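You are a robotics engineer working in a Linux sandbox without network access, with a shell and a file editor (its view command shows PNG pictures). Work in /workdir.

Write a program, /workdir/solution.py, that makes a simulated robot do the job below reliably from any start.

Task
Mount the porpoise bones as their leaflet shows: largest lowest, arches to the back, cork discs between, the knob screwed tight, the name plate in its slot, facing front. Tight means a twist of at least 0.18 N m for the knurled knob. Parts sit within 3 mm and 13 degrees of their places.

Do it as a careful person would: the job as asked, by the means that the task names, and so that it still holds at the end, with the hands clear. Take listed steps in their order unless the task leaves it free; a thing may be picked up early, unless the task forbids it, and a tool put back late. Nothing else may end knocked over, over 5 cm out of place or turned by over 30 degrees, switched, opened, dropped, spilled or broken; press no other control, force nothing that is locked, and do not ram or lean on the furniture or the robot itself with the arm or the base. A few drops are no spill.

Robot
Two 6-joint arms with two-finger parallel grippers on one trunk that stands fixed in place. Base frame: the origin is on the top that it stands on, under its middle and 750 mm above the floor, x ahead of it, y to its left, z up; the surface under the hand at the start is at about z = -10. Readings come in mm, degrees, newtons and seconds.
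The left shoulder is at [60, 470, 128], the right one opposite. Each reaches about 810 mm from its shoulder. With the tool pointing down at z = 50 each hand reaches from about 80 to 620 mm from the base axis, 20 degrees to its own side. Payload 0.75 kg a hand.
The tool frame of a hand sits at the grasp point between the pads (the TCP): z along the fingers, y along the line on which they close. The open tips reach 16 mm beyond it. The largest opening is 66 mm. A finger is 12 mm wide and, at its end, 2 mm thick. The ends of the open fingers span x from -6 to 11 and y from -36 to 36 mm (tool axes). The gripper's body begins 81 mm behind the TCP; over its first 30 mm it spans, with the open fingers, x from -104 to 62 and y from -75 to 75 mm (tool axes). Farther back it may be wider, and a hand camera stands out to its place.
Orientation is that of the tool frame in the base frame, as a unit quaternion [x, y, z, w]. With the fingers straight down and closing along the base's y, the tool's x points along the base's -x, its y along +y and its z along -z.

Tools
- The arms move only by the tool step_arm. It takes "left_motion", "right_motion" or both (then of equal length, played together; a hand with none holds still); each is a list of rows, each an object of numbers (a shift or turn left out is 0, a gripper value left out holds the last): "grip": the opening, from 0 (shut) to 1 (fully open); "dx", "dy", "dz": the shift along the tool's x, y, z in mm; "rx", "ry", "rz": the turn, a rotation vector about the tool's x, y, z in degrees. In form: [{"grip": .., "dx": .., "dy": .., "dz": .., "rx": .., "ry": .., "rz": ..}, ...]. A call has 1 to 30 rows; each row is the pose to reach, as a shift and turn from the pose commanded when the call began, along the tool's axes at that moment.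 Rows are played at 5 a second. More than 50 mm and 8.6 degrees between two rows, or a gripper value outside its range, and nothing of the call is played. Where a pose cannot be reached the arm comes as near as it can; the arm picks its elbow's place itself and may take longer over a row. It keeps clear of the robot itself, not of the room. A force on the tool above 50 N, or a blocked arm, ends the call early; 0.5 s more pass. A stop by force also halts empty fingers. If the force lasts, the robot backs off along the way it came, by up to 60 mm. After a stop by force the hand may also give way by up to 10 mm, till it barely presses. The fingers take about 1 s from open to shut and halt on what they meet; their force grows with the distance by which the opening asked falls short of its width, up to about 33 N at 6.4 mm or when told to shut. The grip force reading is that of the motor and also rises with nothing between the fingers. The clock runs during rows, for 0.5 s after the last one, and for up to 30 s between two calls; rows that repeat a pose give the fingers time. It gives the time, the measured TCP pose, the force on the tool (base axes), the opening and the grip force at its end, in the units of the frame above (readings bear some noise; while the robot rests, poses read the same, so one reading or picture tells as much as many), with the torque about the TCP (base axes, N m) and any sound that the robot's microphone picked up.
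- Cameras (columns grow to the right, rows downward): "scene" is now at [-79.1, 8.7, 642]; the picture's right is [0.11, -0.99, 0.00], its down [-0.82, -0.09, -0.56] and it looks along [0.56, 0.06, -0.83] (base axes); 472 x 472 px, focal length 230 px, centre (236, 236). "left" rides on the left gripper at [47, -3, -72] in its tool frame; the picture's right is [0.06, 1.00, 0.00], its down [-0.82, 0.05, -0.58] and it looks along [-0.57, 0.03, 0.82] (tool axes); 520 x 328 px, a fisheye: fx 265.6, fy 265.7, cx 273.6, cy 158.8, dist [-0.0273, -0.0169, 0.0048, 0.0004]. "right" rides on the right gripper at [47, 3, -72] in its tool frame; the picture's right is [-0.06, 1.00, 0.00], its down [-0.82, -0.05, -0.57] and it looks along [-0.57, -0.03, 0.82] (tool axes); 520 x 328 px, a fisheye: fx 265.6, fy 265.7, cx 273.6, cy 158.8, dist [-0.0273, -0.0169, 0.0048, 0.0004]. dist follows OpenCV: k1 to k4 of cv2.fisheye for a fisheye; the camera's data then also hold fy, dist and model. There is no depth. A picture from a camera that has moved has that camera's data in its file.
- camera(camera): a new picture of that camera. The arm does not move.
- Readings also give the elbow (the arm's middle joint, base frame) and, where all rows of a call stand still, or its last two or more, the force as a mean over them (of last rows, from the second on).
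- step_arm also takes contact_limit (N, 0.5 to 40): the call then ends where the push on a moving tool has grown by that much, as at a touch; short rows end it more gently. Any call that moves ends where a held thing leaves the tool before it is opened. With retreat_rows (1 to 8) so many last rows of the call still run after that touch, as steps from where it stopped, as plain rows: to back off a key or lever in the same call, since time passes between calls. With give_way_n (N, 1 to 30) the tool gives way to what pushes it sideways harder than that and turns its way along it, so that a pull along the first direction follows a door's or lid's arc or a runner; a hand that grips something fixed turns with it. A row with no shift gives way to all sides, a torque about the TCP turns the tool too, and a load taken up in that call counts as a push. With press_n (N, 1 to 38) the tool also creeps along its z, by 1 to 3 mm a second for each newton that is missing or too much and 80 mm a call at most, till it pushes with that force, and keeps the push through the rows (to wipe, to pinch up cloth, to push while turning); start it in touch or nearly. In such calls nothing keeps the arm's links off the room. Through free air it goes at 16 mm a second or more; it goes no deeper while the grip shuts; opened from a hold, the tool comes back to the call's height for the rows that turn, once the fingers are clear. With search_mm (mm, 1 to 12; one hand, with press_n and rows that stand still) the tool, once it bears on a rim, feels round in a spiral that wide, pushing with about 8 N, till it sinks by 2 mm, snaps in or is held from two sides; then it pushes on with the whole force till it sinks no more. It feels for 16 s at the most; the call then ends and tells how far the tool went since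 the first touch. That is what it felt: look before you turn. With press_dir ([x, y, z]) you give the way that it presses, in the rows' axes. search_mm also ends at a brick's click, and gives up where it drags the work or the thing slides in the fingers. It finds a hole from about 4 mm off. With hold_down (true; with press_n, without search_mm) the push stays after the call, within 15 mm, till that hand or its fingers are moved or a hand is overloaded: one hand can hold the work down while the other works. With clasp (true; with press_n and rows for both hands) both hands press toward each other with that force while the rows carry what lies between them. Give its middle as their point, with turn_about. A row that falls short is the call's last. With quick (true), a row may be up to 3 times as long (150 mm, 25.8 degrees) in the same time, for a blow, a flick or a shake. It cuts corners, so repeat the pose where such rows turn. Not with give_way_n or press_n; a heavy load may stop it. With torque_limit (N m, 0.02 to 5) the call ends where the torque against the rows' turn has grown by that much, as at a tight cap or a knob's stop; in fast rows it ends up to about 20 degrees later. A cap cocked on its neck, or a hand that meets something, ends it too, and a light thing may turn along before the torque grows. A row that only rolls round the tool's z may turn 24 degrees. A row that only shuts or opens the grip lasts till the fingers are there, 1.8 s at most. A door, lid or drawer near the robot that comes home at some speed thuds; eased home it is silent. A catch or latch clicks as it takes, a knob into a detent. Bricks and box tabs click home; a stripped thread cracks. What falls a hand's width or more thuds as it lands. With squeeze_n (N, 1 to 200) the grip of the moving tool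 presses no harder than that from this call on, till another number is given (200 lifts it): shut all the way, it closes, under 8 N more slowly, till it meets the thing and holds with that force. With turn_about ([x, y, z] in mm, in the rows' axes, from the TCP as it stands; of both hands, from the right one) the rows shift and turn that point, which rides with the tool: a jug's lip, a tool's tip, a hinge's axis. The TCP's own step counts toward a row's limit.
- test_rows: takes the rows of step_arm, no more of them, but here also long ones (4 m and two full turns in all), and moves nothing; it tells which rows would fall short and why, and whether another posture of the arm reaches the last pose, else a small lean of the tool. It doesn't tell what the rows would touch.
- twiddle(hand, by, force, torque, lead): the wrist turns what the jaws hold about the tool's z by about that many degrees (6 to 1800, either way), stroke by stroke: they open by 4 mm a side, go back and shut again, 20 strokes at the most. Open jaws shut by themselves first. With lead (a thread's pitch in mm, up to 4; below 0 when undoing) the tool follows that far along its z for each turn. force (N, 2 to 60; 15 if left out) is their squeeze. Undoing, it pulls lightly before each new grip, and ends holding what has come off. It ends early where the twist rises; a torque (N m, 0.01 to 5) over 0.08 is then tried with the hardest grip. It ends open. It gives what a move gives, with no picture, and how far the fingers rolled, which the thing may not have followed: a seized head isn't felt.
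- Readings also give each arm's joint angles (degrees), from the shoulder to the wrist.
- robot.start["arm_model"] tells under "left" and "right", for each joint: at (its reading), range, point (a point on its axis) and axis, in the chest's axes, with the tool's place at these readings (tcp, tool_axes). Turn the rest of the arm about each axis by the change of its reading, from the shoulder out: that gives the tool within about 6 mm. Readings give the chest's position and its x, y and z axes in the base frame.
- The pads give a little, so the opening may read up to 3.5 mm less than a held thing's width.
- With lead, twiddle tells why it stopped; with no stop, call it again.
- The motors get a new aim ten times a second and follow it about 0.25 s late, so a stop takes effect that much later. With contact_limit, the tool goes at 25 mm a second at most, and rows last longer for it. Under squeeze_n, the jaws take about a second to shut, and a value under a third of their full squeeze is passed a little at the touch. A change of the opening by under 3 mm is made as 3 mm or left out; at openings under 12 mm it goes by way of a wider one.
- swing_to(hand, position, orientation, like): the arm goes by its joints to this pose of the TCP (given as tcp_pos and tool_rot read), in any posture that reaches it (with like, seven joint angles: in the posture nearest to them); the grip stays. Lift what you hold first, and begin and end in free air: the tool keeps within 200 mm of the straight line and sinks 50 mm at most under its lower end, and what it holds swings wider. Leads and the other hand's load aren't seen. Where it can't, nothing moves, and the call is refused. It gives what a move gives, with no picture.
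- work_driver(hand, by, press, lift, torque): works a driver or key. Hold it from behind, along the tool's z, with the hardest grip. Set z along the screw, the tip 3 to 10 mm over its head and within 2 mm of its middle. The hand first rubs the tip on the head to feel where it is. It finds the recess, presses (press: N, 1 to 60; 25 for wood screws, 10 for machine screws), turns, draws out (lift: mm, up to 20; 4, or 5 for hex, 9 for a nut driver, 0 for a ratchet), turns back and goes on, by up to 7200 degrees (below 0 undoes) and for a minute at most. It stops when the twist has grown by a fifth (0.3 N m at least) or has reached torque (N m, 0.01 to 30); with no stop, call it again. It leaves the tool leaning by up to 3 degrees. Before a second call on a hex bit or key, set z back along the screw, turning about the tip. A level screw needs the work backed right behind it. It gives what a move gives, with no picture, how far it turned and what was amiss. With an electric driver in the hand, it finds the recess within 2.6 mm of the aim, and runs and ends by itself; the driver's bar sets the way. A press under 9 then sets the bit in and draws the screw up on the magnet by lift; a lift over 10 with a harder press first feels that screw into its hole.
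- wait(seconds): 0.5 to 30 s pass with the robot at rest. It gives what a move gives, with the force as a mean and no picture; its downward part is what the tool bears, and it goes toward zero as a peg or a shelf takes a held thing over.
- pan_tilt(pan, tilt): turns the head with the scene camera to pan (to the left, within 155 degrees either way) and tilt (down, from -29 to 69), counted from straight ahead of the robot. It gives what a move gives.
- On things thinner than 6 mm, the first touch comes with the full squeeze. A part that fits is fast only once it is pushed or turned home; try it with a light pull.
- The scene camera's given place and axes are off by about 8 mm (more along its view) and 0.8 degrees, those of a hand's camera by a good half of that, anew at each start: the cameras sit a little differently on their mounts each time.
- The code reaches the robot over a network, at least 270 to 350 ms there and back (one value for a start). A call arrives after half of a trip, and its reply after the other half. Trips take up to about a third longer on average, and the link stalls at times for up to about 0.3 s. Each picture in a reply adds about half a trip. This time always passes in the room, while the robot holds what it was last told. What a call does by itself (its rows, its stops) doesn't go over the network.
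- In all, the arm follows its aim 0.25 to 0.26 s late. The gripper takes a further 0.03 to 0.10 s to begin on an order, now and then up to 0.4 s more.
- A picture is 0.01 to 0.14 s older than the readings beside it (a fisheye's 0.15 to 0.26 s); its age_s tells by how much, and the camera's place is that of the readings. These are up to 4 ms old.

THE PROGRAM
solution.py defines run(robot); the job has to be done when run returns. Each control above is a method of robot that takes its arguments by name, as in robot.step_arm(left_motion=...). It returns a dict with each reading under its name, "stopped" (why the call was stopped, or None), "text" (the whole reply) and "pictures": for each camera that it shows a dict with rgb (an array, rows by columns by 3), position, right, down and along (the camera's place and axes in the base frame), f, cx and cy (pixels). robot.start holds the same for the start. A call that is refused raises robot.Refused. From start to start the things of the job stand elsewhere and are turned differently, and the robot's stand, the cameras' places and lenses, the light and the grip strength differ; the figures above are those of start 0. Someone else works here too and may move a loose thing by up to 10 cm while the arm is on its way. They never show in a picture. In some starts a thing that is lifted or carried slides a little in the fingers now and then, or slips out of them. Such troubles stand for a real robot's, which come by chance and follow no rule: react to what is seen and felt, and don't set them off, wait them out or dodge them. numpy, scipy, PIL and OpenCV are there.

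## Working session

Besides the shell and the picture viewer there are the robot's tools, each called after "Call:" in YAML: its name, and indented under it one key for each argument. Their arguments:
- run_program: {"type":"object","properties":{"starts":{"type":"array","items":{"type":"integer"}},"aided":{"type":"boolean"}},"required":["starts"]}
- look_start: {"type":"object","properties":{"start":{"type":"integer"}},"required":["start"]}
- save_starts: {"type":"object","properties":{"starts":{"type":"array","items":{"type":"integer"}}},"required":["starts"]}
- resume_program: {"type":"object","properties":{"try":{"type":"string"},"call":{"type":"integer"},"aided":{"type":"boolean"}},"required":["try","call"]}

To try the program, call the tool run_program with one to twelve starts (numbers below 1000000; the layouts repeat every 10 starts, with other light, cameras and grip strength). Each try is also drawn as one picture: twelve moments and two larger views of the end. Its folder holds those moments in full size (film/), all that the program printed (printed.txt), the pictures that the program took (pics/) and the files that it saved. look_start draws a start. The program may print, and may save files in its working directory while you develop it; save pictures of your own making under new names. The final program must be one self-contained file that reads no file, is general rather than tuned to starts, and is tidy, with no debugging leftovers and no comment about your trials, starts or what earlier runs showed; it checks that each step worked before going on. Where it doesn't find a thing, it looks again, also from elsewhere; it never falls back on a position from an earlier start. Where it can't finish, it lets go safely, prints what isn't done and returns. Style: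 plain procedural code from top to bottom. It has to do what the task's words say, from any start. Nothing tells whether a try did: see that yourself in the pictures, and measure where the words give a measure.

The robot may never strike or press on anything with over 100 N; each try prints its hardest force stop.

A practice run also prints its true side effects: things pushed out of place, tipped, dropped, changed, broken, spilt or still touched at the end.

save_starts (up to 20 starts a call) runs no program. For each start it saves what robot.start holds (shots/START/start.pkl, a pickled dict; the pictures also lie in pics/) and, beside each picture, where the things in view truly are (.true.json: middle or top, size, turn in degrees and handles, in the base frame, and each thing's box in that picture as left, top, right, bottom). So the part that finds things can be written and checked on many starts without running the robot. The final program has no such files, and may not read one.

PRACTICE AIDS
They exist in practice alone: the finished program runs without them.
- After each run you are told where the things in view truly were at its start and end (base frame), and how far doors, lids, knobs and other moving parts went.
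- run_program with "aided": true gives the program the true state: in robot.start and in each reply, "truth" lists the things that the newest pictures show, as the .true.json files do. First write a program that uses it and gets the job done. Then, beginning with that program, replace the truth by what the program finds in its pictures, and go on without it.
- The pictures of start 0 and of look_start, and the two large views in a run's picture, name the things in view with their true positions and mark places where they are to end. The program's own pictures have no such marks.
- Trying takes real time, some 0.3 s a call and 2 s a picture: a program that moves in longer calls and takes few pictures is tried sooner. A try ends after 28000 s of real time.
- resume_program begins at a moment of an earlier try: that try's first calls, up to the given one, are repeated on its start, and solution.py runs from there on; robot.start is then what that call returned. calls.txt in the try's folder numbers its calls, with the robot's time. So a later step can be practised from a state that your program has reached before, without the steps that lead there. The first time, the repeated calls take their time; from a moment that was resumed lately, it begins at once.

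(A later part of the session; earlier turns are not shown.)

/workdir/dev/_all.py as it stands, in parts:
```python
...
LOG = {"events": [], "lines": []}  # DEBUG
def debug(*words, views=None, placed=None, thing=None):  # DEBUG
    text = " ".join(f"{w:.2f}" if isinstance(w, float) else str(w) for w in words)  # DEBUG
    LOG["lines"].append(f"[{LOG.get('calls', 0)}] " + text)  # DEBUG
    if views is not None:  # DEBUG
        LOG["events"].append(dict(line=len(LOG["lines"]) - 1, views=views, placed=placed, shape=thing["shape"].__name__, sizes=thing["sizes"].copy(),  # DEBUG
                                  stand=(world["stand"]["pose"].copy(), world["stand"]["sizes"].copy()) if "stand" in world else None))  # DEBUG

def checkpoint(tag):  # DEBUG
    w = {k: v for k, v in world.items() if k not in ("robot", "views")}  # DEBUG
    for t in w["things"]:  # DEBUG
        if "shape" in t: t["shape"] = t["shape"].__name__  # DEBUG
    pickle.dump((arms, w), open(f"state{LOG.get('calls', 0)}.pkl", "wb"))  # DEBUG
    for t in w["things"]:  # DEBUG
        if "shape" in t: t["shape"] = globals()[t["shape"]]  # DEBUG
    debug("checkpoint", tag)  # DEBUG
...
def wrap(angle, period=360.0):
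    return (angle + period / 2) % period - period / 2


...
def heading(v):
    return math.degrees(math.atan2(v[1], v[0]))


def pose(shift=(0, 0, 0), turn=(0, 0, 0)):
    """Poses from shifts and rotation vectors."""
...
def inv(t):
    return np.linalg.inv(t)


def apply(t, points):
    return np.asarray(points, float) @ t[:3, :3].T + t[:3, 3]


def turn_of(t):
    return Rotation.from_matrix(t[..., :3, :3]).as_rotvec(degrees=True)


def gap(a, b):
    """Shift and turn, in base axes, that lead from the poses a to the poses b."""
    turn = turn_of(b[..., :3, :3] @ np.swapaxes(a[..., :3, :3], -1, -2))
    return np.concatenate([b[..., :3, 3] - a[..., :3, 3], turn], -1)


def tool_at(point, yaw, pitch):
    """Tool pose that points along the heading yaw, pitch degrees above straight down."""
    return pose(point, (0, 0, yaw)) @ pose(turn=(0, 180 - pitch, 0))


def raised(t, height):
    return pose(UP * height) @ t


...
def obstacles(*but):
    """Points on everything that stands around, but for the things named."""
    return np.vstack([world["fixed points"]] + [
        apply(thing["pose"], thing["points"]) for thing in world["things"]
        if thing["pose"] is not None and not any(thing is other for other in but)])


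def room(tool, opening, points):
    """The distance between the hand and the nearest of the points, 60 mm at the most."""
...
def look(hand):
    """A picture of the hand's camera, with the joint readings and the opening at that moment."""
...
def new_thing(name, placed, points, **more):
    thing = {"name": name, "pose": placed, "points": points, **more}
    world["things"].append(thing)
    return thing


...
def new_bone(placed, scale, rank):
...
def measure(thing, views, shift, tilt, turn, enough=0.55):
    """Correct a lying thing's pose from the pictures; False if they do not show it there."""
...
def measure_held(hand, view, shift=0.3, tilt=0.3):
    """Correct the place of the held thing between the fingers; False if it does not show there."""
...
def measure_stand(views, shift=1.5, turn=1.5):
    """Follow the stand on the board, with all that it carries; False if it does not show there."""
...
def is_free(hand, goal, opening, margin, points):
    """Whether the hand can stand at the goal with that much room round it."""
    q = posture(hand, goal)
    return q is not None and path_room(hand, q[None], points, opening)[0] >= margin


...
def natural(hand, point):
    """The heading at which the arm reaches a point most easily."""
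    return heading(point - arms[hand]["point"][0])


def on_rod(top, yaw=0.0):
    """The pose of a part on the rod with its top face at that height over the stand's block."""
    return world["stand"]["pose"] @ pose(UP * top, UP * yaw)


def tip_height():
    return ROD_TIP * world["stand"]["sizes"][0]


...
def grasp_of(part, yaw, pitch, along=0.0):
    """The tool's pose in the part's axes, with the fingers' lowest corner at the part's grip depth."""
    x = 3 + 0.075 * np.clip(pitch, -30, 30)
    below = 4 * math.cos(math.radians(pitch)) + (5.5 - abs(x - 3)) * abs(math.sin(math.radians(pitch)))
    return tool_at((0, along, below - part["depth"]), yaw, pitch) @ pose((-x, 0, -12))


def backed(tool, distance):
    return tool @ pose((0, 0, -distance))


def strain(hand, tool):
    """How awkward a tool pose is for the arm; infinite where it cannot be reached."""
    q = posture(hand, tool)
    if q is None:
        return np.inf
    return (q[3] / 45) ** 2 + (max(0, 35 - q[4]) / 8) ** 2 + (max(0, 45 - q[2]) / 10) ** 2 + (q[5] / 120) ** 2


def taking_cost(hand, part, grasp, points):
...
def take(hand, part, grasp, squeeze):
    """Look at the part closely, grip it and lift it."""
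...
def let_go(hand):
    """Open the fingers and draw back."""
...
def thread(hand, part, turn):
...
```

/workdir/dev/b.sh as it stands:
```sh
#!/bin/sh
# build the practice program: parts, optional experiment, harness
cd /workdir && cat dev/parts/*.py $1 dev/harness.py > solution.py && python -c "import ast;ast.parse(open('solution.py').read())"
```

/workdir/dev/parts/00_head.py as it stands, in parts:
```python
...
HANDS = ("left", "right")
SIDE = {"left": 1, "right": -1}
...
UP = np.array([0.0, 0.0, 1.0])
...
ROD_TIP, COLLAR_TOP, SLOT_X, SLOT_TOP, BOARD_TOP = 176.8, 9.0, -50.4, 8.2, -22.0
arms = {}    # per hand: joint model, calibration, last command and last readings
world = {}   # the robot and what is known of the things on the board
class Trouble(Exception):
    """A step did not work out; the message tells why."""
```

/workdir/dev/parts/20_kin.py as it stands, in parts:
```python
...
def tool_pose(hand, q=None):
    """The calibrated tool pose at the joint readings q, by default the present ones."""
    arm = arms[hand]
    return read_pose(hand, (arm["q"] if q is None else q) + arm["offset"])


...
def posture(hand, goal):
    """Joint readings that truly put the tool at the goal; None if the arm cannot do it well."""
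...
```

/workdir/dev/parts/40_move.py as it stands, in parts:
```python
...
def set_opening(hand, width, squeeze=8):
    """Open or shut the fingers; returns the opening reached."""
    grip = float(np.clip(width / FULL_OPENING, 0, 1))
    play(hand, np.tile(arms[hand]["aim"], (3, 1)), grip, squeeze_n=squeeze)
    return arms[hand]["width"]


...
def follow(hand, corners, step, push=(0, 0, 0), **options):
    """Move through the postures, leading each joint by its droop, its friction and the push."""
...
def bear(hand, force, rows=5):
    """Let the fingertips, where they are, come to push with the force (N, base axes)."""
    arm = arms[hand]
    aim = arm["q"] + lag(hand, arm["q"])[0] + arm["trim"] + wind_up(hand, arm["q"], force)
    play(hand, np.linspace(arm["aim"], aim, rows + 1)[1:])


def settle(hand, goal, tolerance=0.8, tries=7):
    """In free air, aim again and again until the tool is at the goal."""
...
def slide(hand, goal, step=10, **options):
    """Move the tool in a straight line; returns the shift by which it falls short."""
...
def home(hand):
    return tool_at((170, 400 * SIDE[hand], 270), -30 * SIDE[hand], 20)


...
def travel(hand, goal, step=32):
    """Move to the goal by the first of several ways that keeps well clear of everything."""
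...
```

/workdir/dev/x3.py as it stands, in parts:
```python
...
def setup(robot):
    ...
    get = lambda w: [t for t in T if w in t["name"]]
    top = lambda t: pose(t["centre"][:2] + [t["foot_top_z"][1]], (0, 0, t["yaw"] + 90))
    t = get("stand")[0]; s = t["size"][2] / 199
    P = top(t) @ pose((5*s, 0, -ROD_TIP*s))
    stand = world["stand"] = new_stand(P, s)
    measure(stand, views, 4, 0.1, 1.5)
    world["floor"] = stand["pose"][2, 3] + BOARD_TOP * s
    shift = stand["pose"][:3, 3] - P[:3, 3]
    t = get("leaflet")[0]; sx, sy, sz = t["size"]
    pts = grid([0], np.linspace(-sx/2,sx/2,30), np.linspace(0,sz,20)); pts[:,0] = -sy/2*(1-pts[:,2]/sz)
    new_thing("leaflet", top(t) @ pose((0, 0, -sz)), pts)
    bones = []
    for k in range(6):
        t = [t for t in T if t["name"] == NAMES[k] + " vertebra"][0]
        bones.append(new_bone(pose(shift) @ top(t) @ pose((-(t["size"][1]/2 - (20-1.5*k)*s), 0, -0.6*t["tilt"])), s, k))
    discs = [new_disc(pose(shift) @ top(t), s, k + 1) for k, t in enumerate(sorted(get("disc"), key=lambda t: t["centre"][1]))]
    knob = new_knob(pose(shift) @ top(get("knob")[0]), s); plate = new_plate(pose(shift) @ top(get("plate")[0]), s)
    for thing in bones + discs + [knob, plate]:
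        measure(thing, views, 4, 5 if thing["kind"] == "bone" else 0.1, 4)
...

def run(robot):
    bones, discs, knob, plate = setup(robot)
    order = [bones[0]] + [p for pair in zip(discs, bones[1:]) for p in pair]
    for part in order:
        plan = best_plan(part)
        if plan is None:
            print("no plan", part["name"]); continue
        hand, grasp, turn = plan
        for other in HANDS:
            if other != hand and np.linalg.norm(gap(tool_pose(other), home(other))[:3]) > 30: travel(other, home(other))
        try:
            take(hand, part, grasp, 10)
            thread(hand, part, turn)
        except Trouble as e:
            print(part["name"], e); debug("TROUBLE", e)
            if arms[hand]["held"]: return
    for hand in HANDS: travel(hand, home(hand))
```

View /workdir/v/m1.png

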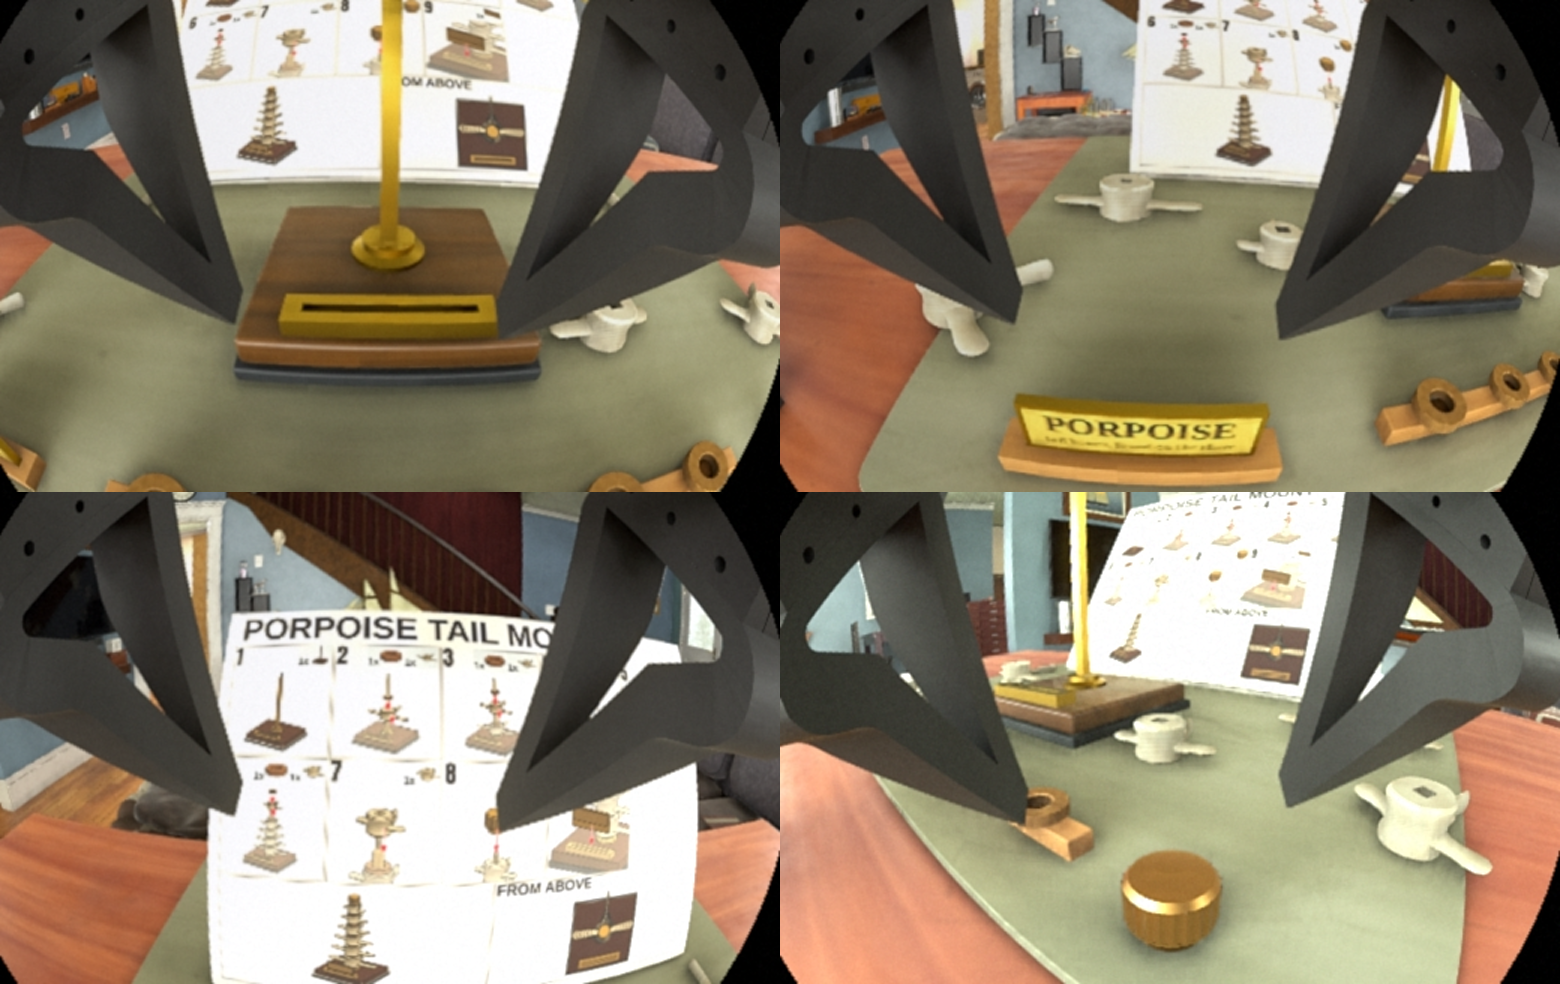

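```bash
cd /workdir && cat > dev/parts/75_knob.py <<'E'


# ---------------------------------------------------------------- the knob

def hold_stand(hand):
    """Press the stand to the board with the shut fingers, beside the slot."""
    stand, side = world["stand"], SIDE[hand]
    points = obstacles()
    points = points[points[:, 2] > stand["pose"][2, 3] + 2]
    tools = [stand["pose"] @ tool_at(stand["sizes"][0] * np.array([-28, side * y, 0]), -side * yaw, pitch)
             @ pose((-8.5, 0, -16)) for y in (38, 46) for pitch in (54, 48) for yaw in (70, 80, 60, 90)]
    tool = next((t for t in tools if all(is_free(hand, backed(raised(t, 3), far), 0, 3, points)
                                         for far in (0, 25, 50))), None)
    if tool is None:
        raise Trouble(f"the {hand} hand has no room to hold the stand")
    set_opening(hand, 0)
    travel(hand, backed(raised(tool, 3), 50))
    slide(hand, raised(tool, 3))
    settle(hand, raised(tool, 3), 1.5)
    slide(hand, raised(tool, -3), 3)
    bear(hand, -8 * UP)
    debug("hold", gap(tool, tool_pose(hand)), LOG["replies"][-1][2][hand + "_wrist_force"])
    if np.linalg.norm(gap(tool, tool_pose(hand))[:3]) > 10:
        free_stand(hand)
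        raise Trouble(f"the {hand} hand did not come to rest on the stand")


def free_stand(hand):
    bear(hand, 0 * UP)
    slide(hand, raised(tool_pose(hand), 4))
    slide(hand, backed(tool_pose(hand), 50))


def knob_sweep(hand, knob, pitch):
    """How far the hand can swing round the knob on the rod, either way from its easiest heading."""
    placed = on_rod(tip_height() + knob["height"] - 10)
    easy = natural(hand, placed[:3, 3]) - heading(placed[:3, 0])
    points, sweep = obstacles(knob, world["stand"], *world["mounted"]), -10
    while sweep < 90 and all(is_free(hand, placed @ grasp_of(knob, easy + sign * (sweep + 10), pitch), 40, 10, points)
                             for sign in (1, -1)):
        sweep += 10
    return sweep


def knob_plan(knob):
    """The hand, the grasp, the pitch and the sweep that suit the knob best; None if there is no way."""
    points, plans = obstacles(knob), []
    for hand in HANDS:
        easy = natural(hand, on_rod(0)[:3, 3]) - heading(on_rod(0)[:3, 0])
        for pitch in range(0, 31, 5):
            high = strain(hand, on_rod(tip_height() + knob["height"] + 20) @ grasp_of(knob, easy, pitch))
            sweep = knob_sweep(hand, knob, pitch) if high < np.inf else 0
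            for yaw in range(0, 360, 20) if sweep >= 30 else ():
                grasp = grasp_of(knob, yaw, pitch)
                cost = taking_cost(hand, knob, grasp, points) + high / 2 + (pitch / 10) ** 2 + (90 - sweep) / 6
                plans.append((cost, hand, grasp, pitch, sweep))
    best = min(plans, key=lambda plan: plan[0], default=[np.inf])
    debug("plan knob", best[:2], best[3:])
    return best[1:] if best[0] < np.inf else None


def knob_tool(hand, knob, pitch, turn):
    """The tool's pose round the knob on the rod, turned that far from its easiest heading."""
    place = knob["pose"][:3, 3]
    return pose(place) @ grasp_of(knob, natural(hand, place) + turn, pitch)


def set_knob_on(hand, knob, pitch, sweep):
    """Lower the held knob over the stud and start it on the thread."""
    over = tip_height() + knob["height"]
    turn = natural(hand, on_rod(0)[:3, 3]) + 90 - heading((on_rod(0) @ inv(knob["in hand"]))[:3, 1])
    travel(hand, on_rod(over + 16, turn) @ inv(knob["in hand"]))
    view = look(hand)
    if not measure_held(hand, view):
        raise Trouble("the knob is not in the fingers")
    measure_stand([view], 0.7, 0)
    grasp = inv(knob["in hand"])
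    settle(hand, on_rod(over + 2, turn) @ grasp, 0.5)
    for depth in (4, 8, 12):
        short = slide(hand, on_rod(over - depth, turn) @ grasp, 4)
        debug("  down", depth, short)
        if short[2] < -4:
            break
    knob["pose"], arms[hand]["held"] = pose((tool_pose(hand) @ knob["in hand"])[:3, 3]), None
    top = (inv(on_rod(0)) @ knob["pose"])[2, 3]
    follow(hand, [posture(hand, on_rod(top, turn - more) @ grasp) for more in range(5, sweep - 9, 5)], 25, push=-2 * UP)
    debug("started", gap(on_rod(over, turn - sweep + 10) @ grasp, tool_pose(hand)))
    set_opening(hand, knob["width"] + 10)


def grip_knob(hand, knob, pitch, turn, squeeze):
    """Swing the open fingers back round the knob, see where it is and grip it."""
    now = wrap(heading(tool_pose(hand)[:3, 1]) - 90 - natural(hand, knob["pose"][:3, 3]))
    swing(hand, knob, pitch, now, turn, 40)
    view = look(hand)
    view["any edge"] = 0.4
    if not measure(knob, [view], 0.8, 0, 0, 0.45):
        raise Trouble("the knob is not on the rod")
    settle(hand, knob_tool(hand, knob, pitch, turn), 1.0)
    if abs(set_opening(hand, 0, squeeze) - knob["width"] + 1.5) > 4:
        raise Trouble("the fingers missed the knob")


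def swing(hand, knob, pitch, first, last, step, **options):
    turns = np.linspace(first, last, 2 + int(abs(last - first) * 5.3 / step))[1:]
    corners = [posture(hand, knob_tool(hand, knob, pitch, turn)) for turn in turns]
    if any(q is None for q in corners):
        raise Trouble(f"the {hand} hand cannot swing round the knob")
    follow(hand, corners, step, **options)
E
cat > dev/parts/80_plate.py <<'E'


# ---------------------------------------------------------------- the name plate

def in_slot(plate, height=0.0):
    """The plate's pose with its foot that high over the slot's floor."""
    return world["stand"]["pose"] @ pose((SLOT_X * plate["sizes"][0], 0, plate["height"] + height))


def plate_plan(plate):
    """The hand and the grasp that suit the plate best; None if there is no way."""
    points, plans = obstacles(plate), []
    for hand in HANDS:
        for pitch in (50, 45, 40, 35, 30):
            for along in (6, 14, 22):
                grasp = grasp_of(plate, -90 * SIDE[hand], pitch, along * SIDE[hand])
                tools = [in_slot(plate, height) @ grasp for height in (0, 16)]
                free = min(room(tool, 14, points[points[:, 2] > tool[2, 3]]) for tool in tools)
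                cost = taking_cost(hand, plate, grasp, points) + strain(hand, tools[0]) + max(0, 9 - free) ** 2
                plans.append((cost + along / 10 if free > 1 else np.inf, hand, grasp, pitch, along, free))
    best = min(plans, key=lambda plan: plan[0])
    debug("plan plate", best[:2], best[3:])
    return best[1:3] if best[0] < np.inf else None


def slot_plate(hand, plate):
    """Lead one lower corner of the held plate into the slot, then right the plate about it."""
    scale, side = plate["sizes"][0], SIDE[hand]
    corner = np.array([-2, -32.8 * side, -27]) * scale

    def mouth():
        return world["stand"]["pose"] @ pose(np.array([SLOT_X - 2, -32.8 * side, SLOT_TOP]) * scale)

    def tool_for(x, y, z, dip, lean):
        return mouth() @ pose((x, y * side, z), (dip * side, -lean, 0)) @ pose(-corner) @ inv(plate["in hand"])

    def reached():
        return apply(inv(mouth()) @ tool_pose(hand) @ plate["in hand"], corner) * [1, side, 1]

    def force(*components):
        return mouth()[:3, :3] @ (np.array(components) * [1, side, 1])

    def tell(tag):  # DEBUG
        t = inv(mouth()) @ tool_pose(hand) @ plate["in hand"]  # DEBUG
        view = look(hand); measure_held(hand, view)  # DEBUG
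        T = {q["name"][:6]: q for q in LOG["replies"][-1][2].get("truth", [])}  # DEBUG
        debug(tag, reached(), turn_of(t), [(T[k]["centre"], T[k]["yaw"], T[k]["tilt"], T[k]["foot_top_z"]) for k in ("name p", "bone d") if k in T], views=[view], placed=tool_pose(hand) @ plate["in hand"], thing=plate)  # DEBUG

    travel(hand, backed(tool_for(2.5, 5, 8, 8, 12), 25))
    views = [look(hand)]
    slide(hand, tool_for(2.5, 5, 4, 8, 12))
    views.append(look(hand))
    if not measure_held(hand, views[1]):
        raise Trouble("the name plate is not in the fingers")
    measure_stand(views, 1, 1)
    settle(hand, tool_for(2.5, 5, 2, 8, 12), 0.7)
    tell("over")
    slide(hand, tool_for(2.5, 5, -2, 8, 12), 2)
    tell("touch")
    bear(hand, force(-0.8, 0, -2.5))
    tell("bear")
    x, y, z = reached()
    slide(hand, tool_for(0, y, min(z, -2), 8, 0), 8, push=force(-0.4, 0, -2.5))
    tell("upright")
    x, y, z = reached()
    slide(hand, tool_for(0, 0, z, 8, 0), 4, push=force(0, -1.5, -1.5))
    tell("end")
    x, y, z = reached()
    slide(hand, tool_for(0, y, -SLOT_TOP * scale, 0, 0), 8, push=force(0, -1, -2.5))
    tell("level")
    bear(hand, force(0, 0, -4))
    tell("press")
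    bear(hand, 0 * UP)
    let_go(hand)
    view = look(hand)
    T = {q["name"][:6]: q for q in LOG["replies"][-1][2].get("truth", [])}  # DEBUG
    measure(plate, [view], 1, 1, 1)
    debug("plate", gap(in_slot(plate), plate["pose"]), T.get("name p"))
E
python - <<'E'
s=open('/workdir/dev/x3.py').read()
s=s[:s.index('def run(robot)')]
s=s.replace('''    t = get("leaflet")[0]; sx, sy, sz = t["size"]
''','''    sx, sy, sz = 400 * s, 182 * s, 250 * s
''').replace('new_thing("leaflet", top(t) @ pose((0, 0, -sz)), pts)','new_thing("leaflet", stand["pose"] @ pose((228 * s, 0, -22 * s)), pts)')
open('/workdir/dev/aided.py','w').write(s)
E
cat > dev/x5.py <<'E'
def run(robot):
    bones, discs, knob, plate = setup(robot)
    stand = world["stand"]; s = stand["sizes"][0]
    z = COLLAR_TOP * s
    for k in range(6):
        z += bones[k]["height"]; world["mounted"].append(new_bone(on_rod(z), s, k)); z += 4.8 * s
    checkpoint("set up")
    def tr():
        r = [r for r in LOG["replies"] if "truth" in r[2]][-1][2]
        return [(t["name"][:4], t["centre"][:2], t["yaw"], t["foot_top_z"][0]) for t in r.get("truth", []) if "knob" in t["name"] or "stand" in t["name"]]
    try:
        hand, grasp = plate_plan(plate)
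        take(hand, plate, grasp, 30)
        plate["sizes"][1] = 0
        checkpoint("plate held")
        slot_plate(hand, plate)
        travel(hand, home(hand))
    except Trouble as e:
        debug("TROUBLE", e); print(e)
        if arms[hand]["held"]: let_go(hand)
    hand, grasp, pitch, sweep = knob_plan(knob)
    other = HANDS[hand == "left"]
    take(hand, knob, grasp, 10)
    hold_stand(other)
    set_knob_on(hand, knob, pitch, sweep)
    for stroke in range(24):
        checkpoint("stroke")
        grip_knob(hand, knob, pitch, sweep - 5, 12)
        try:
            swing(hand, knob, pitch, sweep - 5, 5 - sweep, 40, torque_limit=0.12)
        except Trouble as e:
            debug("STOP", tr()); break
        debug(" stroke", gap(knob_tool(hand, knob, pitch, 5 - sweep), tool_pose(hand)), arms[hand]["twist"], tr())
        set_opening(hand, knob["width"] + 10)
    set_opening(hand, knob["width"] + 10)
    checkpoint("seated")
    grip_knob(hand, knob, pitch, 30, 30)
    for a in range(30, -30, -4):
        swing(hand, knob, pitch, a, a - 4, 10)
        debug(" tight", a - 4, gap(knob_tool(hand, knob, pitch, a - 4), tool_pose(hand)), arms[hand]["twist"], tr())
        if abs(arms[hand]["twist"]) > 0.3: break
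    set_opening(hand, knob["width"] + 10)
    slide(hand, backed(tool_pose(hand), 25))
    free_stand(other)
E
cat dev/aided.py dev/x5.py > /tmp/x.py && dev/b.sh /tmp/x.py
```

```text
(no output)
```

Call:
run_program:
  starts: [10,3,12,14,25,6,7,18]
  aided: true

```text
start 10: the program ran to its end; ended at 242 s after 113 calls; force stops 0; side effects: none; picture: runs/017_start10/film.png
truly, at the start (base frame, mm): largest vertebra middle [414.0, -162.0, 8.0], turned -84.0 degrees; cork disc middle [191.0, 98.0, 7.0], turned -88.0 degrees; second largest vertebra middle [395.0, 231.0, 8.0], turned -94.0 degrees; cork disc middle [193.0, 50.0, 7.0], turned -88.0 degrees; third largest vertebra middle [261.0, 284.0, 7.0], turned -144.0 degrees; cork disc middle [195.0, 2.0, 7.0], turned -88.0 degrees; third smallest vertebra middle [293.0, -224.0, 7.0], turned -123.0 degrees; cork disc middle [197.0, -47.0, 7.0], turned -88.0 degrees; second smallest vertebra middle [302.0, -75.0, 6.0], turned -81.0 degrees; cork disc middle [199.0, -95.0, 7.0], turned -88.0 degrees; smallest vertebra middle [325.0, 137.0, 6.0], turned -93.0 degrees; name plate middle [182.0, 205.0, 9.0], turned -88.0 degrees; knurled knob middle [193.0, -164.0, 6.0], turned -33.0 degrees; bone display stand middle [320.0, 31.0, 95.0], turned -88.0 degrees; tail bone project board middle [407.0, 35.0, -3.0], turned -88.0 degrees; tail bone leaflet middle [558.0, 41.0, 122.0], turned -88.0 degrees
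truly, at the end (base frame, mm): largest vertebra middle [414.0, -162.0, 8.0], turned -84.0 degrees; cork disc middle [191.0, 98.0, 7.0], turned -88.0 degrees; second largest vertebra middle [395.0, 231.0, 8.0], turned -94.0 degrees; cork disc middle [193.0, 50.0, 7.0], turned -88.0 degrees; third largest vertebra middle [261.0, 284.0, 7.0], turned -144.0 degrees; cork disc middle [195.0, 2.0, 7.0], turned -88.0 degrees; third smallest vertebra middle [293.0, -224.0, 7.0], turned -123.0 degrees; cork disc middle [197.0, -47.0, 7.0], turned -88.0 degrees; second smallest vertebra middle [302.0, -75.0, 6.0], turned -81.0 degrees; cork disc middle [199.0, -95.0, 7.0], turned -88.0 degrees; smallest vertebra middle [325.0, 137.0, 6.0], turned -93.0 degrees; name plate middle [182.0, 205.0, 9.0], turned -88.0 degrees; knurled knob middle [193.0, -164.0, 6.0], turned -33.0 degrees; bone display stand middle [320.0, 31.0, 95.0], turned -88.0 degrees; tail bone project board middle [407.0, 35.0, -3.0], turned -88.0 degrees; tail bone leaflet middle [558.0, 41.0, 122.0], turned -88.0 degrees
the name plate is not where it was
yaw + turn, pitch, 60) for pitch in (0, 10, 20) for turn in (0, 25, -25)])]
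             ~~~~^^^^^^^^^^^^^^^^^^^^^^^^^^^^^^^^^^^^^^^^^^^^^^^^^^^^^^^^^^^^^^^^^^^^^^^^^^^^^^^^^^^^^^^^^^
  File "solution.py", line 918, in peek
    travel(hand, goal)
    ~~~~~~^^^^^^^^^^^^
  File "solution.py", line 470, in travel
    follow(hand, best_way + [end], step)
    ~~~~~~^^^^^^^^^^^^^^^^^^^^^^^^^^^^^^
  File "solution.py", line 388, in follow
    play(hand, path[1:] + lead, **options)
    ~~~~^^^^^^^^^^^^^^^^^^^^^^^^^^^^^^^^^^
  File "solution.py", line 357, in play
    raise Trouble(f"the {hand} arm stopped: {reply['stopped'] or 'out of reach'}")
<run_path>.Trouble: the left arm stopped: out of reach

start 3: the program ran to its end; ended at 326 s after 157 calls; force stops 0; side effects: tail stand is still touched; picture: runs/017_start3/film.png
truly, at the start (base frame, mm): largest vertebra middle [363.0, -323.0, 9.0], turned -92.0 degrees; cork disc middle [158.0, 18.0, 10.0], turned -89.0 degrees; second largest vertebra middle [357.0, 141.0, 11.0], turned -95.0 degrees; cork disc middle [159.0, -29.0, 10.0], turned -89.0 degrees; third largest vertebra middle [243.0, 228.0, 7.0], turned 73.0 degrees; cork disc middle [160.0, -75.0, 10.0], turned -89.0 degrees; third smallest vertebra middle [199.0, -328.0, 6.0], turned -5.0 degrees; cork disc middle [161.0, -122.0, 10.0], turned -89.0 degrees; second smallest vertebra middle [328.0, -204.0, 10.0], turned 99.0 degrees; cork disc middle [162.0, -169.0, 10.0], turned -89.0 degrees; smallest vertebra middle [210.0, 113.0, 9.0], turned -105.0 degrees; name plate middle [152.0, 121.0, 13.0], turned -89.0 degrees; knurled knob middle [155.0, -260.0, 10.0], turned -76.0 degrees; bone display stand middle [281.0, -50.0, 95.0], turned -89.0 degrees; tail bone leaflet middle [508.0, -44.0,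 127.0], turned -89.0 degrees; tail bone project board middle [365.0, -48.0, 1.0], turned -89.0 degrees
truly, at the end (base frame, mm): largest vertebra middle [359.0, -337.0, 6.0], turned -83.0 degrees; cork disc middle [167.0, -2.0, 8.0], turned -72.0 degrees; second largest vertebra middle [348.0, 150.0, 11.0], turned -52.0 degrees; cork disc middle [168.0, -45.0, 8.0], turned -71.0 degrees; third largest vertebra middle [251.0, 238.0, 5.0], turned 103.0 degrees; cork disc middle [169.0, -83.0, 9.0], turned -83.0 degrees; third smallest vertebra middle [200.0, -341.0, 4.0], turned -4.0 degrees; cork disc middle [161.0, -122.0, 10.0], turned -89.0 degrees; second smallest vertebra middle [306.0, -199.0, 10.0], turned 106.0 degrees; cork disc middle [162.0, -169.0, 10.0], turned -89.0 degrees; smallest vertebra middle [227.0, 96.0, 9.0], turned -105.0 degrees; name plate middle [152.0, 120.0, 12.0], turned -89.0 degrees; knurled knob middle [289.0, -54.0, 192.0], turned -128.0 degrees; bone display stand middle [284.0, -54.0, 95.0], turned -94.0 degrees; tail bone project board middle [365.0, -48.0, 1.0], turned -89.0 degrees; tail bone leaflet middle [448.0, 4.0, 127.0], turned -97.0 degrees
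the name plate is not where it was
Traceback (most recent call last):
  File "solution.py", line 1396, in run
    inner_run(Counted(robot))
    ~~~~~~~~~^^^^^^^^^^^^^^^^
  File "solution.py", line 1362, in run
    grip_knob(hand, knob, pitch, sweep - 5, 12)
    ~~~~~~~~~^^^^^^^^^^^^^^^^^^^^^^^^^^^^^^^^^^
  File "solution.py", line 1186, in grip_knob
    raise Trouble("the knob is not on the rod")
<run_path>.Trouble: the knob is not on the rod

start 12: the program ran to its end; ended at 290 s after 137 calls; force stops 0; side effects: tail knob is still touched; picture: runs/017_start12/film.png
truly, at the start (base frame, mm): largest vertebra middle [477.0, -180.0, 14.0], turned -88.0 degrees; cork disc middle [265.0, 34.0, 12.0], turned -89.0 degrees; second largest vertebra middle [435.0, 196.0, 13.0], turned 91.0 degrees; cork disc middle [266.0, -14.0, 12.0], turned -89.0 degrees; third largest vertebra middle [325.0, 194.0, 12.0], turned 97.0 degrees; cork disc middle [267.0, -61.0, 12.0], turned -89.0 degrees; third smallest vertebra middle [328.0, -313.0, 12.0], turned 176.0 degrees; cork disc middle [268.0, -109.0, 12.0], turned -89.0 degrees; second smallest vertebra middle [316.0, -180.0, 12.0], turned -109.0 degrees; cork disc middle [270.0, -157.0, 12.0], turned -89.0 degrees; smallest vertebra middle [397.0, 70.0, 11.0], turned -94.0 degrees; name plate middle [258.0, 139.0, 15.0], turned -89.0 degrees; knurled knob middle [243.0, -224.0, 12.0], turned 24.0 degrees; bone display stand middle [391.0, -34.0, 99.0], turned -89.0 degrees
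truly, at the end (base frame, mm): largest vertebra middle [477.0, -180.0, 14.0], turned -88.0 degrees; cork disc middle [265.0, 34.0, 12.0], turned -89.0 degrees; second largest vertebra middle [435.0, 196.0, 13.0], turned 91.0 degrees; cork disc middle [266.0, -14.0, 12.0], turned -89.0 degrees; third largest vertebra middle [325.0, 194.0, 12.0], turned 97.0 degrees; cork disc middle [267.0, -61.0, 12.0], turned -89.0 degrees; third smallest vertebra middle [328.0, -313.0, 12.0], turned 176.0 degrees; cork disc middle [268.0, -109.0, 12.0], turned -89.0 degrees; second smallest vertebra middle [316.0, -180.0, 12.0], turned -109.0 degrees; cork disc middle [270.0, -157.0, 12.0], turned -89.0 degrees; smallest vertebra middle [397.0, 70.0, 11.0], turned -94.0 degrees; name plate middle [257.0, 139.0, 15.0], turned -89.0 degrees; knurled knob middle [243.0, -224.0, 47.0], turned 24.0 degrees; bone display stand middle [391.0, -34.0, 99.0], turned -89.0 degrees; tail bone project board middle [476.0, -32.0, 3.0], turned -89.0 degrees; tail bone leaflet middle [624.0, -28.0, 125.0], turned -89.0 degrees
the name plate is not in the fingers
Traceback (most recent call last):
  File "solution.py", line 1396, in run
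    inner_run(Counted(robot))
    ~~~~~~~~~^^^^^^^^^^^^^^^^
  File "solution.py", line 1358, in run
    hold_stand(other)
    ~~~~~~~~~~^^^^^^^
  File "solution.py", line 1108, in hold_stand
    slide(hand, raised(tool, -3), 3)
    ~~~~~^^^^^^^^^^^^^^^^^^^^^^^^^^^
  File "solution.py", line 421, in slide
    raise Trouble(f"the {hand} hand cannot reach its place")
<run_path>.Trouble: the left hand cannot reach its place

start 14: the program ran to its end; ended at 482 s after 220 calls; force stops 0; side effects: tail stand is still touched; picture: runs/017_start14/film.png
truly, at the start (base frame, mm): largest vertebra middle [462.0, -371.0, 15.0], turned -162.0 degrees; cork disc middle [224.0, 25.0, 14.0], turned -94.0 degrees; second largest vertebra middle [454.0, 142.0, 15.0], turned -100.0 degrees; cork disc middle [220.0, -26.0, 14.0], turned -94.0 degrees; third largest vertebra middle [323.0, 154.0, 14.0], turned -89.0 degrees; cork disc middle [217.0, -77.0, 14.0], turned -94.0 degrees; third smallest vertebra middle [308.0, -342.0, 14.0], turned 92.0 degrees; cork disc middle [214.0, -128.0, 14.0], turned -94.0 degrees; second smallest vertebra middle [405.0, -227.0, 13.0], turned 58.0 degrees; cork disc middle [210.0, -179.0, 14.0], turned -94.0 degrees; smallest vertebra middle [308.0, 56.0, 13.0], turned -100.0 degrees; name plate middle [226.0, 139.0, 17.0], turned -94.0 degrees; knurled knob middle [213.0, -232.0, 13.0], turned 15.0 degrees; bone display stand middle [352.0, -60.0, 108.0], turned -94.0 degrees
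truly, at the end (base frame, mm): largest vertebra middle [423.0, -321.0, 15.0], turned -160.0 degrees; cork disc middle [245.0, -3.0, 5.0], turned -72.0 degrees; second largest vertebra middle [456.0, 139.0, 15.0], turned -101.0 degrees; cork disc middle [234.0, -44.0, 10.0], turned -73.0 degrees; third largest vertebra middle [350.0, 119.0, 14.0], turned -92.0 degrees; cork disc middle [219.0, -80.0, 14.0], turned -91.0 degrees; third smallest vertebra middle [306.0, -340.0, 14.0], turned 92.0 degrees; cork disc middle [213.0, -128.0, 14.0], turned -94.0 degrees; second smallest vertebra middle [389.0, -219.0, 13.0], turned 54.0 degrees; cork disc middle [210.0, -179.0, 14.0], turned -94.0 degrees; smallest vertebra middle [322.0, 41.0, 12.0], turned -97.0 degrees; name plate middle [307.0, -59.0, 40.0], turned -98.0 degrees; knurled knob middle [360.0, -66.0, 213.0], turned -17.0 degrees; bone display stand middle [355.0, -65.0, 108.0], turned -98.0 degrees; tail bone project board middle [444.0, -66.0, 4.0], turned -94.0 degrees; tail bone leaflet middle [553.0, -60.0, 132.0], turned -104.0 degrees
Traceback (most recent call last):
  File "solution.py", line 1396, in run
    inner_run(Counted(robot))
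    ~~~~~~~~~^^^^^^^^^^^^^^^^
  File "solution.py", line 1362, in run
    grip_knob(hand, knob, pitch, sweep - 5, 12)
    ~~~~~~~~~^^^^^^^^^^^^^^^^^^^^^^^^^^^^^^^^^^
  File "solution.py", line 1186, in grip_knob
    raise Trouble("the knob is not on the rod")
<run_path>.Trouble: the knob is not on the rod

start 25: the program ran to its end; ended at 152 s after 87 calls; force stops 0; side effects: none; picture: runs/017_start25/film.png
truly, at the start (base frame, mm): largest vertebra middle [371.0, -222.0, 10.0], turned -79.0 degrees; cork disc middle [119.0, 29.0, 9.0], turned -83.0 degrees; second largest vertebra middle [300.0, 135.0, 10.0], turned -94.0 degrees; cork disc middle [125.0, -21.0, 9.0], turned -83.0 degrees; third largest vertebra middle [272.0, 271.0, 5.0], turned -62.0 degrees; cork disc middle [131.0, -71.0, 9.0], turned -83.0 degrees; third smallest vertebra middle [249.0, -280.0, 9.0], turned 126.0 degrees; cork disc middle [137.0, -121.0, 9.0], turned -83.0 degrees; second smallest vertebra middle [248.0, -141.0, 8.0], turned -76.0 degrees; cork disc middle [143.0, -171.0, 9.0], turned -83.0 degrees; smallest vertebra middle [364.0, -56.0, 8.0], turned -170.0 degrees; name plate middle [101.0, 138.0, 11.0], turned -83.0 degrees; knurled knob middle [153.0, -250.0, 8.0], turned -83.0 degrees
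truly, at the end (base frame, mm): largest vertebra middle [371.0, -222.0, 10.0], turned -79.0 degrees; cork disc middle [119.0, 29.0, 9.0], turned -83.0 degrees; second largest vertebra middle [300.0, 135.0, 10.0], turned -94.0 degrees; cork disc middle [125.0, -21.0, 9.0], turned -83.0 degrees; third largest vertebra middle [272.0, 271.0, 5.0], turned -62.0 degrees; cork disc middle [131.0, -71.0, 9.0], turned -83.0 degrees; third smallest vertebra middle [249.0, -280.0, 9.0], turned 126.0 degrees; cork disc middle [137.0, -121.0, 9.0], turned -83.0 degrees; second smallest vertebra middle [248.0, -141.0, 8.0], turned -76.0 degrees; cork disc middle [143.0, -171.0, 9.0], turned -83.0 degrees; smallest vertebra middle [364.0, -56.0, 8.0], turned -170.0 degrees; name plate middle [101.0, 138.0, 11.0], turned -83.0 degrees; knurled knob middle [153.0, -250.0, 8.0], turned -83.0 degrees
Traceback (most recent call last):
  File "solution.py", line 1396, in run
    inner_run(Counted(robot))
    ~~~~~~~~~^^^^^^^^^^^^^^^^
  File "solution.py", line 1336, in run
    bones, discs, knob, plate = setup(robot)
                                ~~~~~^^^^^^^
  File "solution.py", line 1308, in setup
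    t = get("stand")[0]; s = t["size"][2] / 199
        ~~~~~~~~~~~~^^^
IndexError: list index out of range

start 6: the program ran to its end; ended at 332 s after 155 calls; force stops 0; side effects: tail stand is still touched; picture: runs/017_start6/film.png
truly, at the start (base frame, mm): largest vertebra middle [401.0, -309.0, 12.0], turned -88.0 degrees; cork disc middle [183.0, -13.0, 11.0], turned -92.0 degrees; second largest vertebra middle [434.0, 168.0, 12.0], turned 1.0 degrees; cork disc middle [181.0, -65.0, 11.0], turned -92.0 degrees; third largest vertebra middle [296.0, 192.0, 11.0], turned -83.0 degrees; cork disc middle [180.0, -118.0, 11.0], turned -92.0 degrees; third smallest vertebra middle [275.0, -354.0, 11.0], turned 24.0 degrees; cork disc middle [178.0, -170.0, 11.0], turned -92.0 degrees; second smallest vertebra middle [289.0, -209.0, 10.0], turned -85.0 degrees; cork disc middle [177.0, -223.0, 11.0], turned -92.0 degrees; smallest vertebra middle [177.0, 184.0, 9.0], turned 32.0 degrees; name plate middle [181.0, 103.0, 14.0], turned -92.0 degrees; knurled knob middle [171.0, -279.0, 10.0], turned 165.0 degrees; bone display stand middle [317.0, -95.0, 107.0], turned -92.0 degrees; tail bone project board middle [411.0, -98.0, 1.0], turned -92.0 degrees; tail bone leaflet middle [562.0, -92.0, 122.0], turned -93.0 degrees
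truly, at the end (base frame, mm): largest vertebra middle [366.0, -282.0, 12.0], turned -95.0 degrees; cork disc middle [211.0, -40.0, 1.0], turned -69.0 degrees; second largest vertebra middle [424.0, 164.0, 11.0], turned 31.0 degrees; cork disc middle [200.0, -82.0, 1.0], turned -69.0 degrees; third largest vertebra middle [326.0, 154.0, 11.0], turned -86.0 degrees; cork disc middle [194.0, -128.0, 7.0], turned -83.0 degrees; third smallest vertebra middle [258.0, -337.0, 11.0], turned 24.0 degrees; cork disc middle [178.0, -170.0, 11.0], turned -92.0 degrees; second smallest vertebra middle [289.0, -208.0, 10.0], turned -85.0 degrees; cork disc middle [175.0, -222.0, 11.0], turned -87.0 degrees; smallest vertebra middle [246.0, 122.0, 9.0], turned -5.0 degrees; name plate middle [181.0, 102.0, 13.0], turned -92.0 degrees; knurled knob middle [323.0, -97.0, 215.0], turned 105.0 degrees; bone display stand middle [318.0, -97.0, 107.0], turned -93.0 degrees; tail bone project board middle [411.0, -98.0, 1.0], turned -92.0 degrees; tail bone leaflet middle [497.0, -61.0, 122.0], turned -104.0 degrees
the name plate is not where it was
Traceback (most recent call last):
  File "solution.py", line 1396, in run
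    inner_run(Counted(robot))
    ~~~~~~~~~^^^^^^^^^^^^^^^^
  File "solution.py", line 1362, in run
    grip_knob(hand, knob, pitch, sweep - 5, 12)
    ~~~~~~~~~^^^^^^^^^^^^^^^^^^^^^^^^^^^^^^^^^^
  File "solution.py", line 1186, in grip_knob
    raise Trouble("the knob is not on the rod")
<run_path>.Trouble: the knob is not on the rod

start 7: the program ran to its end; ended at 149 s after 87 calls; force stops 0; side effects: none; picture: runs/017_start7/film.png
truly, at the start (base frame, mm): largest vertebra middle [346.0, -219.0, 17.0], turned -87.0 degrees; cork disc middle [143.0, 47.0, 15.0], turned -91.0 degrees; second largest vertebra middle [349.0, 165.0, 16.0], turned -97.0 degrees; cork disc middle [142.0, 0.0, 15.0], turned -91.0 degrees; third largest vertebra middle [123.0, 263.0, 12.0], turned 1.0 degrees; cork disc middle [141.0, -47.0, 16.0], turned -91.0 degrees; third smallest vertebra middle [208.0, -287.0, 15.0], turned -128.0 degrees; cork disc middle [141.0, -95.0, 16.0], turned -91.0 degrees; second smallest vertebra middle [241.0, -128.0, 15.0], turned -84.0 degrees; cork disc middle [140.0, -142.0, 16.0], turned -91.0 degrees; smallest vertebra middle [216.0, 109.0, 14.0], turned 19.0 degrees; name plate middle [140.0, 152.0, 18.0], turned -91.0 degrees; knurled knob middle [120.0, -211.0, 15.0], turned -56.0 degrees
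truly, at the end (base frame, mm): largest vertebra middle [346.0, -219.0, 17.0], turned -87.0 degrees; cork disc middle [143.0, 47.0, 15.0], turned -91.0 degrees; second largest vertebra middle [349.0, 165.0, 16.0], turned -97.0 degrees; cork disc middle [142.0, 0.0, 15.0], turned -91.0 degrees; third largest vertebra middle [123.0, 263.0, 12.0], turned 1.0 degrees; cork disc middle [141.0, -47.0, 16.0], turned -91.0 degrees; third smallest vertebra middle [208.0, -287.0, 15.0], turned -128.0 degrees; cork disc middle [141.0, -95.0, 16.0], turned -91.0 degrees; second smallest vertebra middle [241.0, -128.0, 15.0], turned -84.0 degrees; cork disc middle [140.0, -142.0, 16.0], turned -91.0 degrees; smallest vertebra middle [216.0, 109.0, 14.0], turned 19.0 degrees; name plate middle [140.0, 152.0, 18.0], turned -91.0 degrees; knurled knob middle [120.0, -211.0, 15.0], turned -56.0 degrees
Traceback (most recent call last):
  File "solution.py", line 1396, in run
    inner_run(Counted(robot))
    ~~~~~~~~~^^^^^^^^^^^^^^^^
  File "solution.py", line 1336, in run
    bones, discs, knob, plate = setup(robot)
                                ~~~~~^^^^^^^
  File "solution.py", line 1308, in setup
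    t = get("stand")[0]; s = t["size"][2] / 199
        ~~~~~~~~~~~~^^^
IndexError: list index out of range

start 18: the program ran to its end; ended at 670 s after 282 calls; force stops 0; side effects: none; picture: runs/017_start18/film.png
truly, at the start (base frame, mm): largest vertebra middle [417.0, -325.0, 15.0], turned -90.0 degrees; cork disc middle [205.0, -9.0, 14.0], turned -94.0 degrees; second largest vertebra middle [447.0, 111.0, 15.0], turned -100.0 degrees; cork disc middle [201.0, -62.0, 14.0], turned -94.0 degrees; third largest vertebra middle [329.0, 126.0, 14.0], turned -171.0 degrees; cork disc middle [197.0, -116.0, 14.0], turned -94.0 degrees; third smallest vertebra middle [284.0, -379.0, 14.0], turned -106.0 degrees; cork disc middle [193.0, -170.0, 14.0], turned -94.0 degrees; second smallest vertebra middle [305.0, -214.0, 13.0], turned -87.0 degrees; cork disc middle [189.0, -223.0, 14.0], turned -94.0 degrees; smallest vertebra middle [357.0, 17.0, 13.0], turned -99.0 degrees; name plate middle [209.0, 110.0, 17.0], turned -94.0 degrees; knurled knob middle [183.0, -288.0, 13.0], turned 40.0 degrees; bone display stand middle [339.0, -100.0, 112.0], turned -94.0 degrees; tail bone project board middle [435.0, -107.0, 4.0], turned -94.0 degrees; tail bone leaflet middle [603.0, -120.0, 128.0], turned -94.0 degrees
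truly, at the end (base frame, mm): largest vertebra middle [417.0, -325.0, 15.0], turned -90.0 degrees; cork disc middle [219.0, -22.0, 10.0], turned -114.0 degrees; second largest vertebra middle [447.0, 111.0, 15.0], turned -100.0 degrees; cork disc middle [205.0, -68.0, 14.0], turned -94.0 degrees; third largest vertebra middle [334.0, 119.0, 14.0], turned -171.0 degrees; cork disc middle [197.0, -116.0, 14.0], turned -94.0 degrees; third smallest vertebra middle [284.0, -379.0, 14.0], turned -107.0 degrees; cork disc middle [193.0, -170.0, 14.0], turned -94.0 degrees; second smallest vertebra middle [305.0, -215.0, 13.0], turned -87.0 degrees; cork disc middle [189.0, -224.0, 14.0], turned -94.0 degrees; smallest vertebra middle [357.0, 16.0, 13.0], turned -99.0 degrees; name plate middle [288.0, -96.0, 42.0], turned -95.0 degrees; knurled knob middle [343.0, -100.0, 219.0], turned 13.0 degrees; bone display stand middle [338.0, -100.0, 112.0], turned -94.0 degrees; tail bone project board middle [435.0, -107.0, 4.0], turned -94.0 degrees; tail bone leaflet middle [603.0, -120.0, 128.0], turned -94.0 degrees
^^^^^^^^^^
  File "solution.py", line 1378, in run
    free_stand(other)
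    ~~~~~~~~~~^^^^^^^
  File "solution.py", line 1118, in free_stand
    slide(hand, raised(tool_pose(hand), 4))
    ~~~~~^^^^^^^^^^^^^^^^^^^^^^^^^^^^^^^^^^
  File "solution.py", line 422, in slide
    follow(hand, corners, step, **options)
    ~~~~~~^^^^^^^^^^^^^^^^^^^^^^^^^^^^^^^^
  File "solution.py", line 388, in follow
    play(hand, path[1:] + lead, **options)
    ~~~~^^^^^^^^^^^^^^^^^^^^^^^^^^^^^^^^^^
  File "solution.py", line 357, in play
    raise Trouble(f"the {hand} arm stopped: {reply['stopped'] or 'out of reach'}")
<run_path>.Trouble: the left arm stopped: row 1 steps farther than a row can; nothing moved
```

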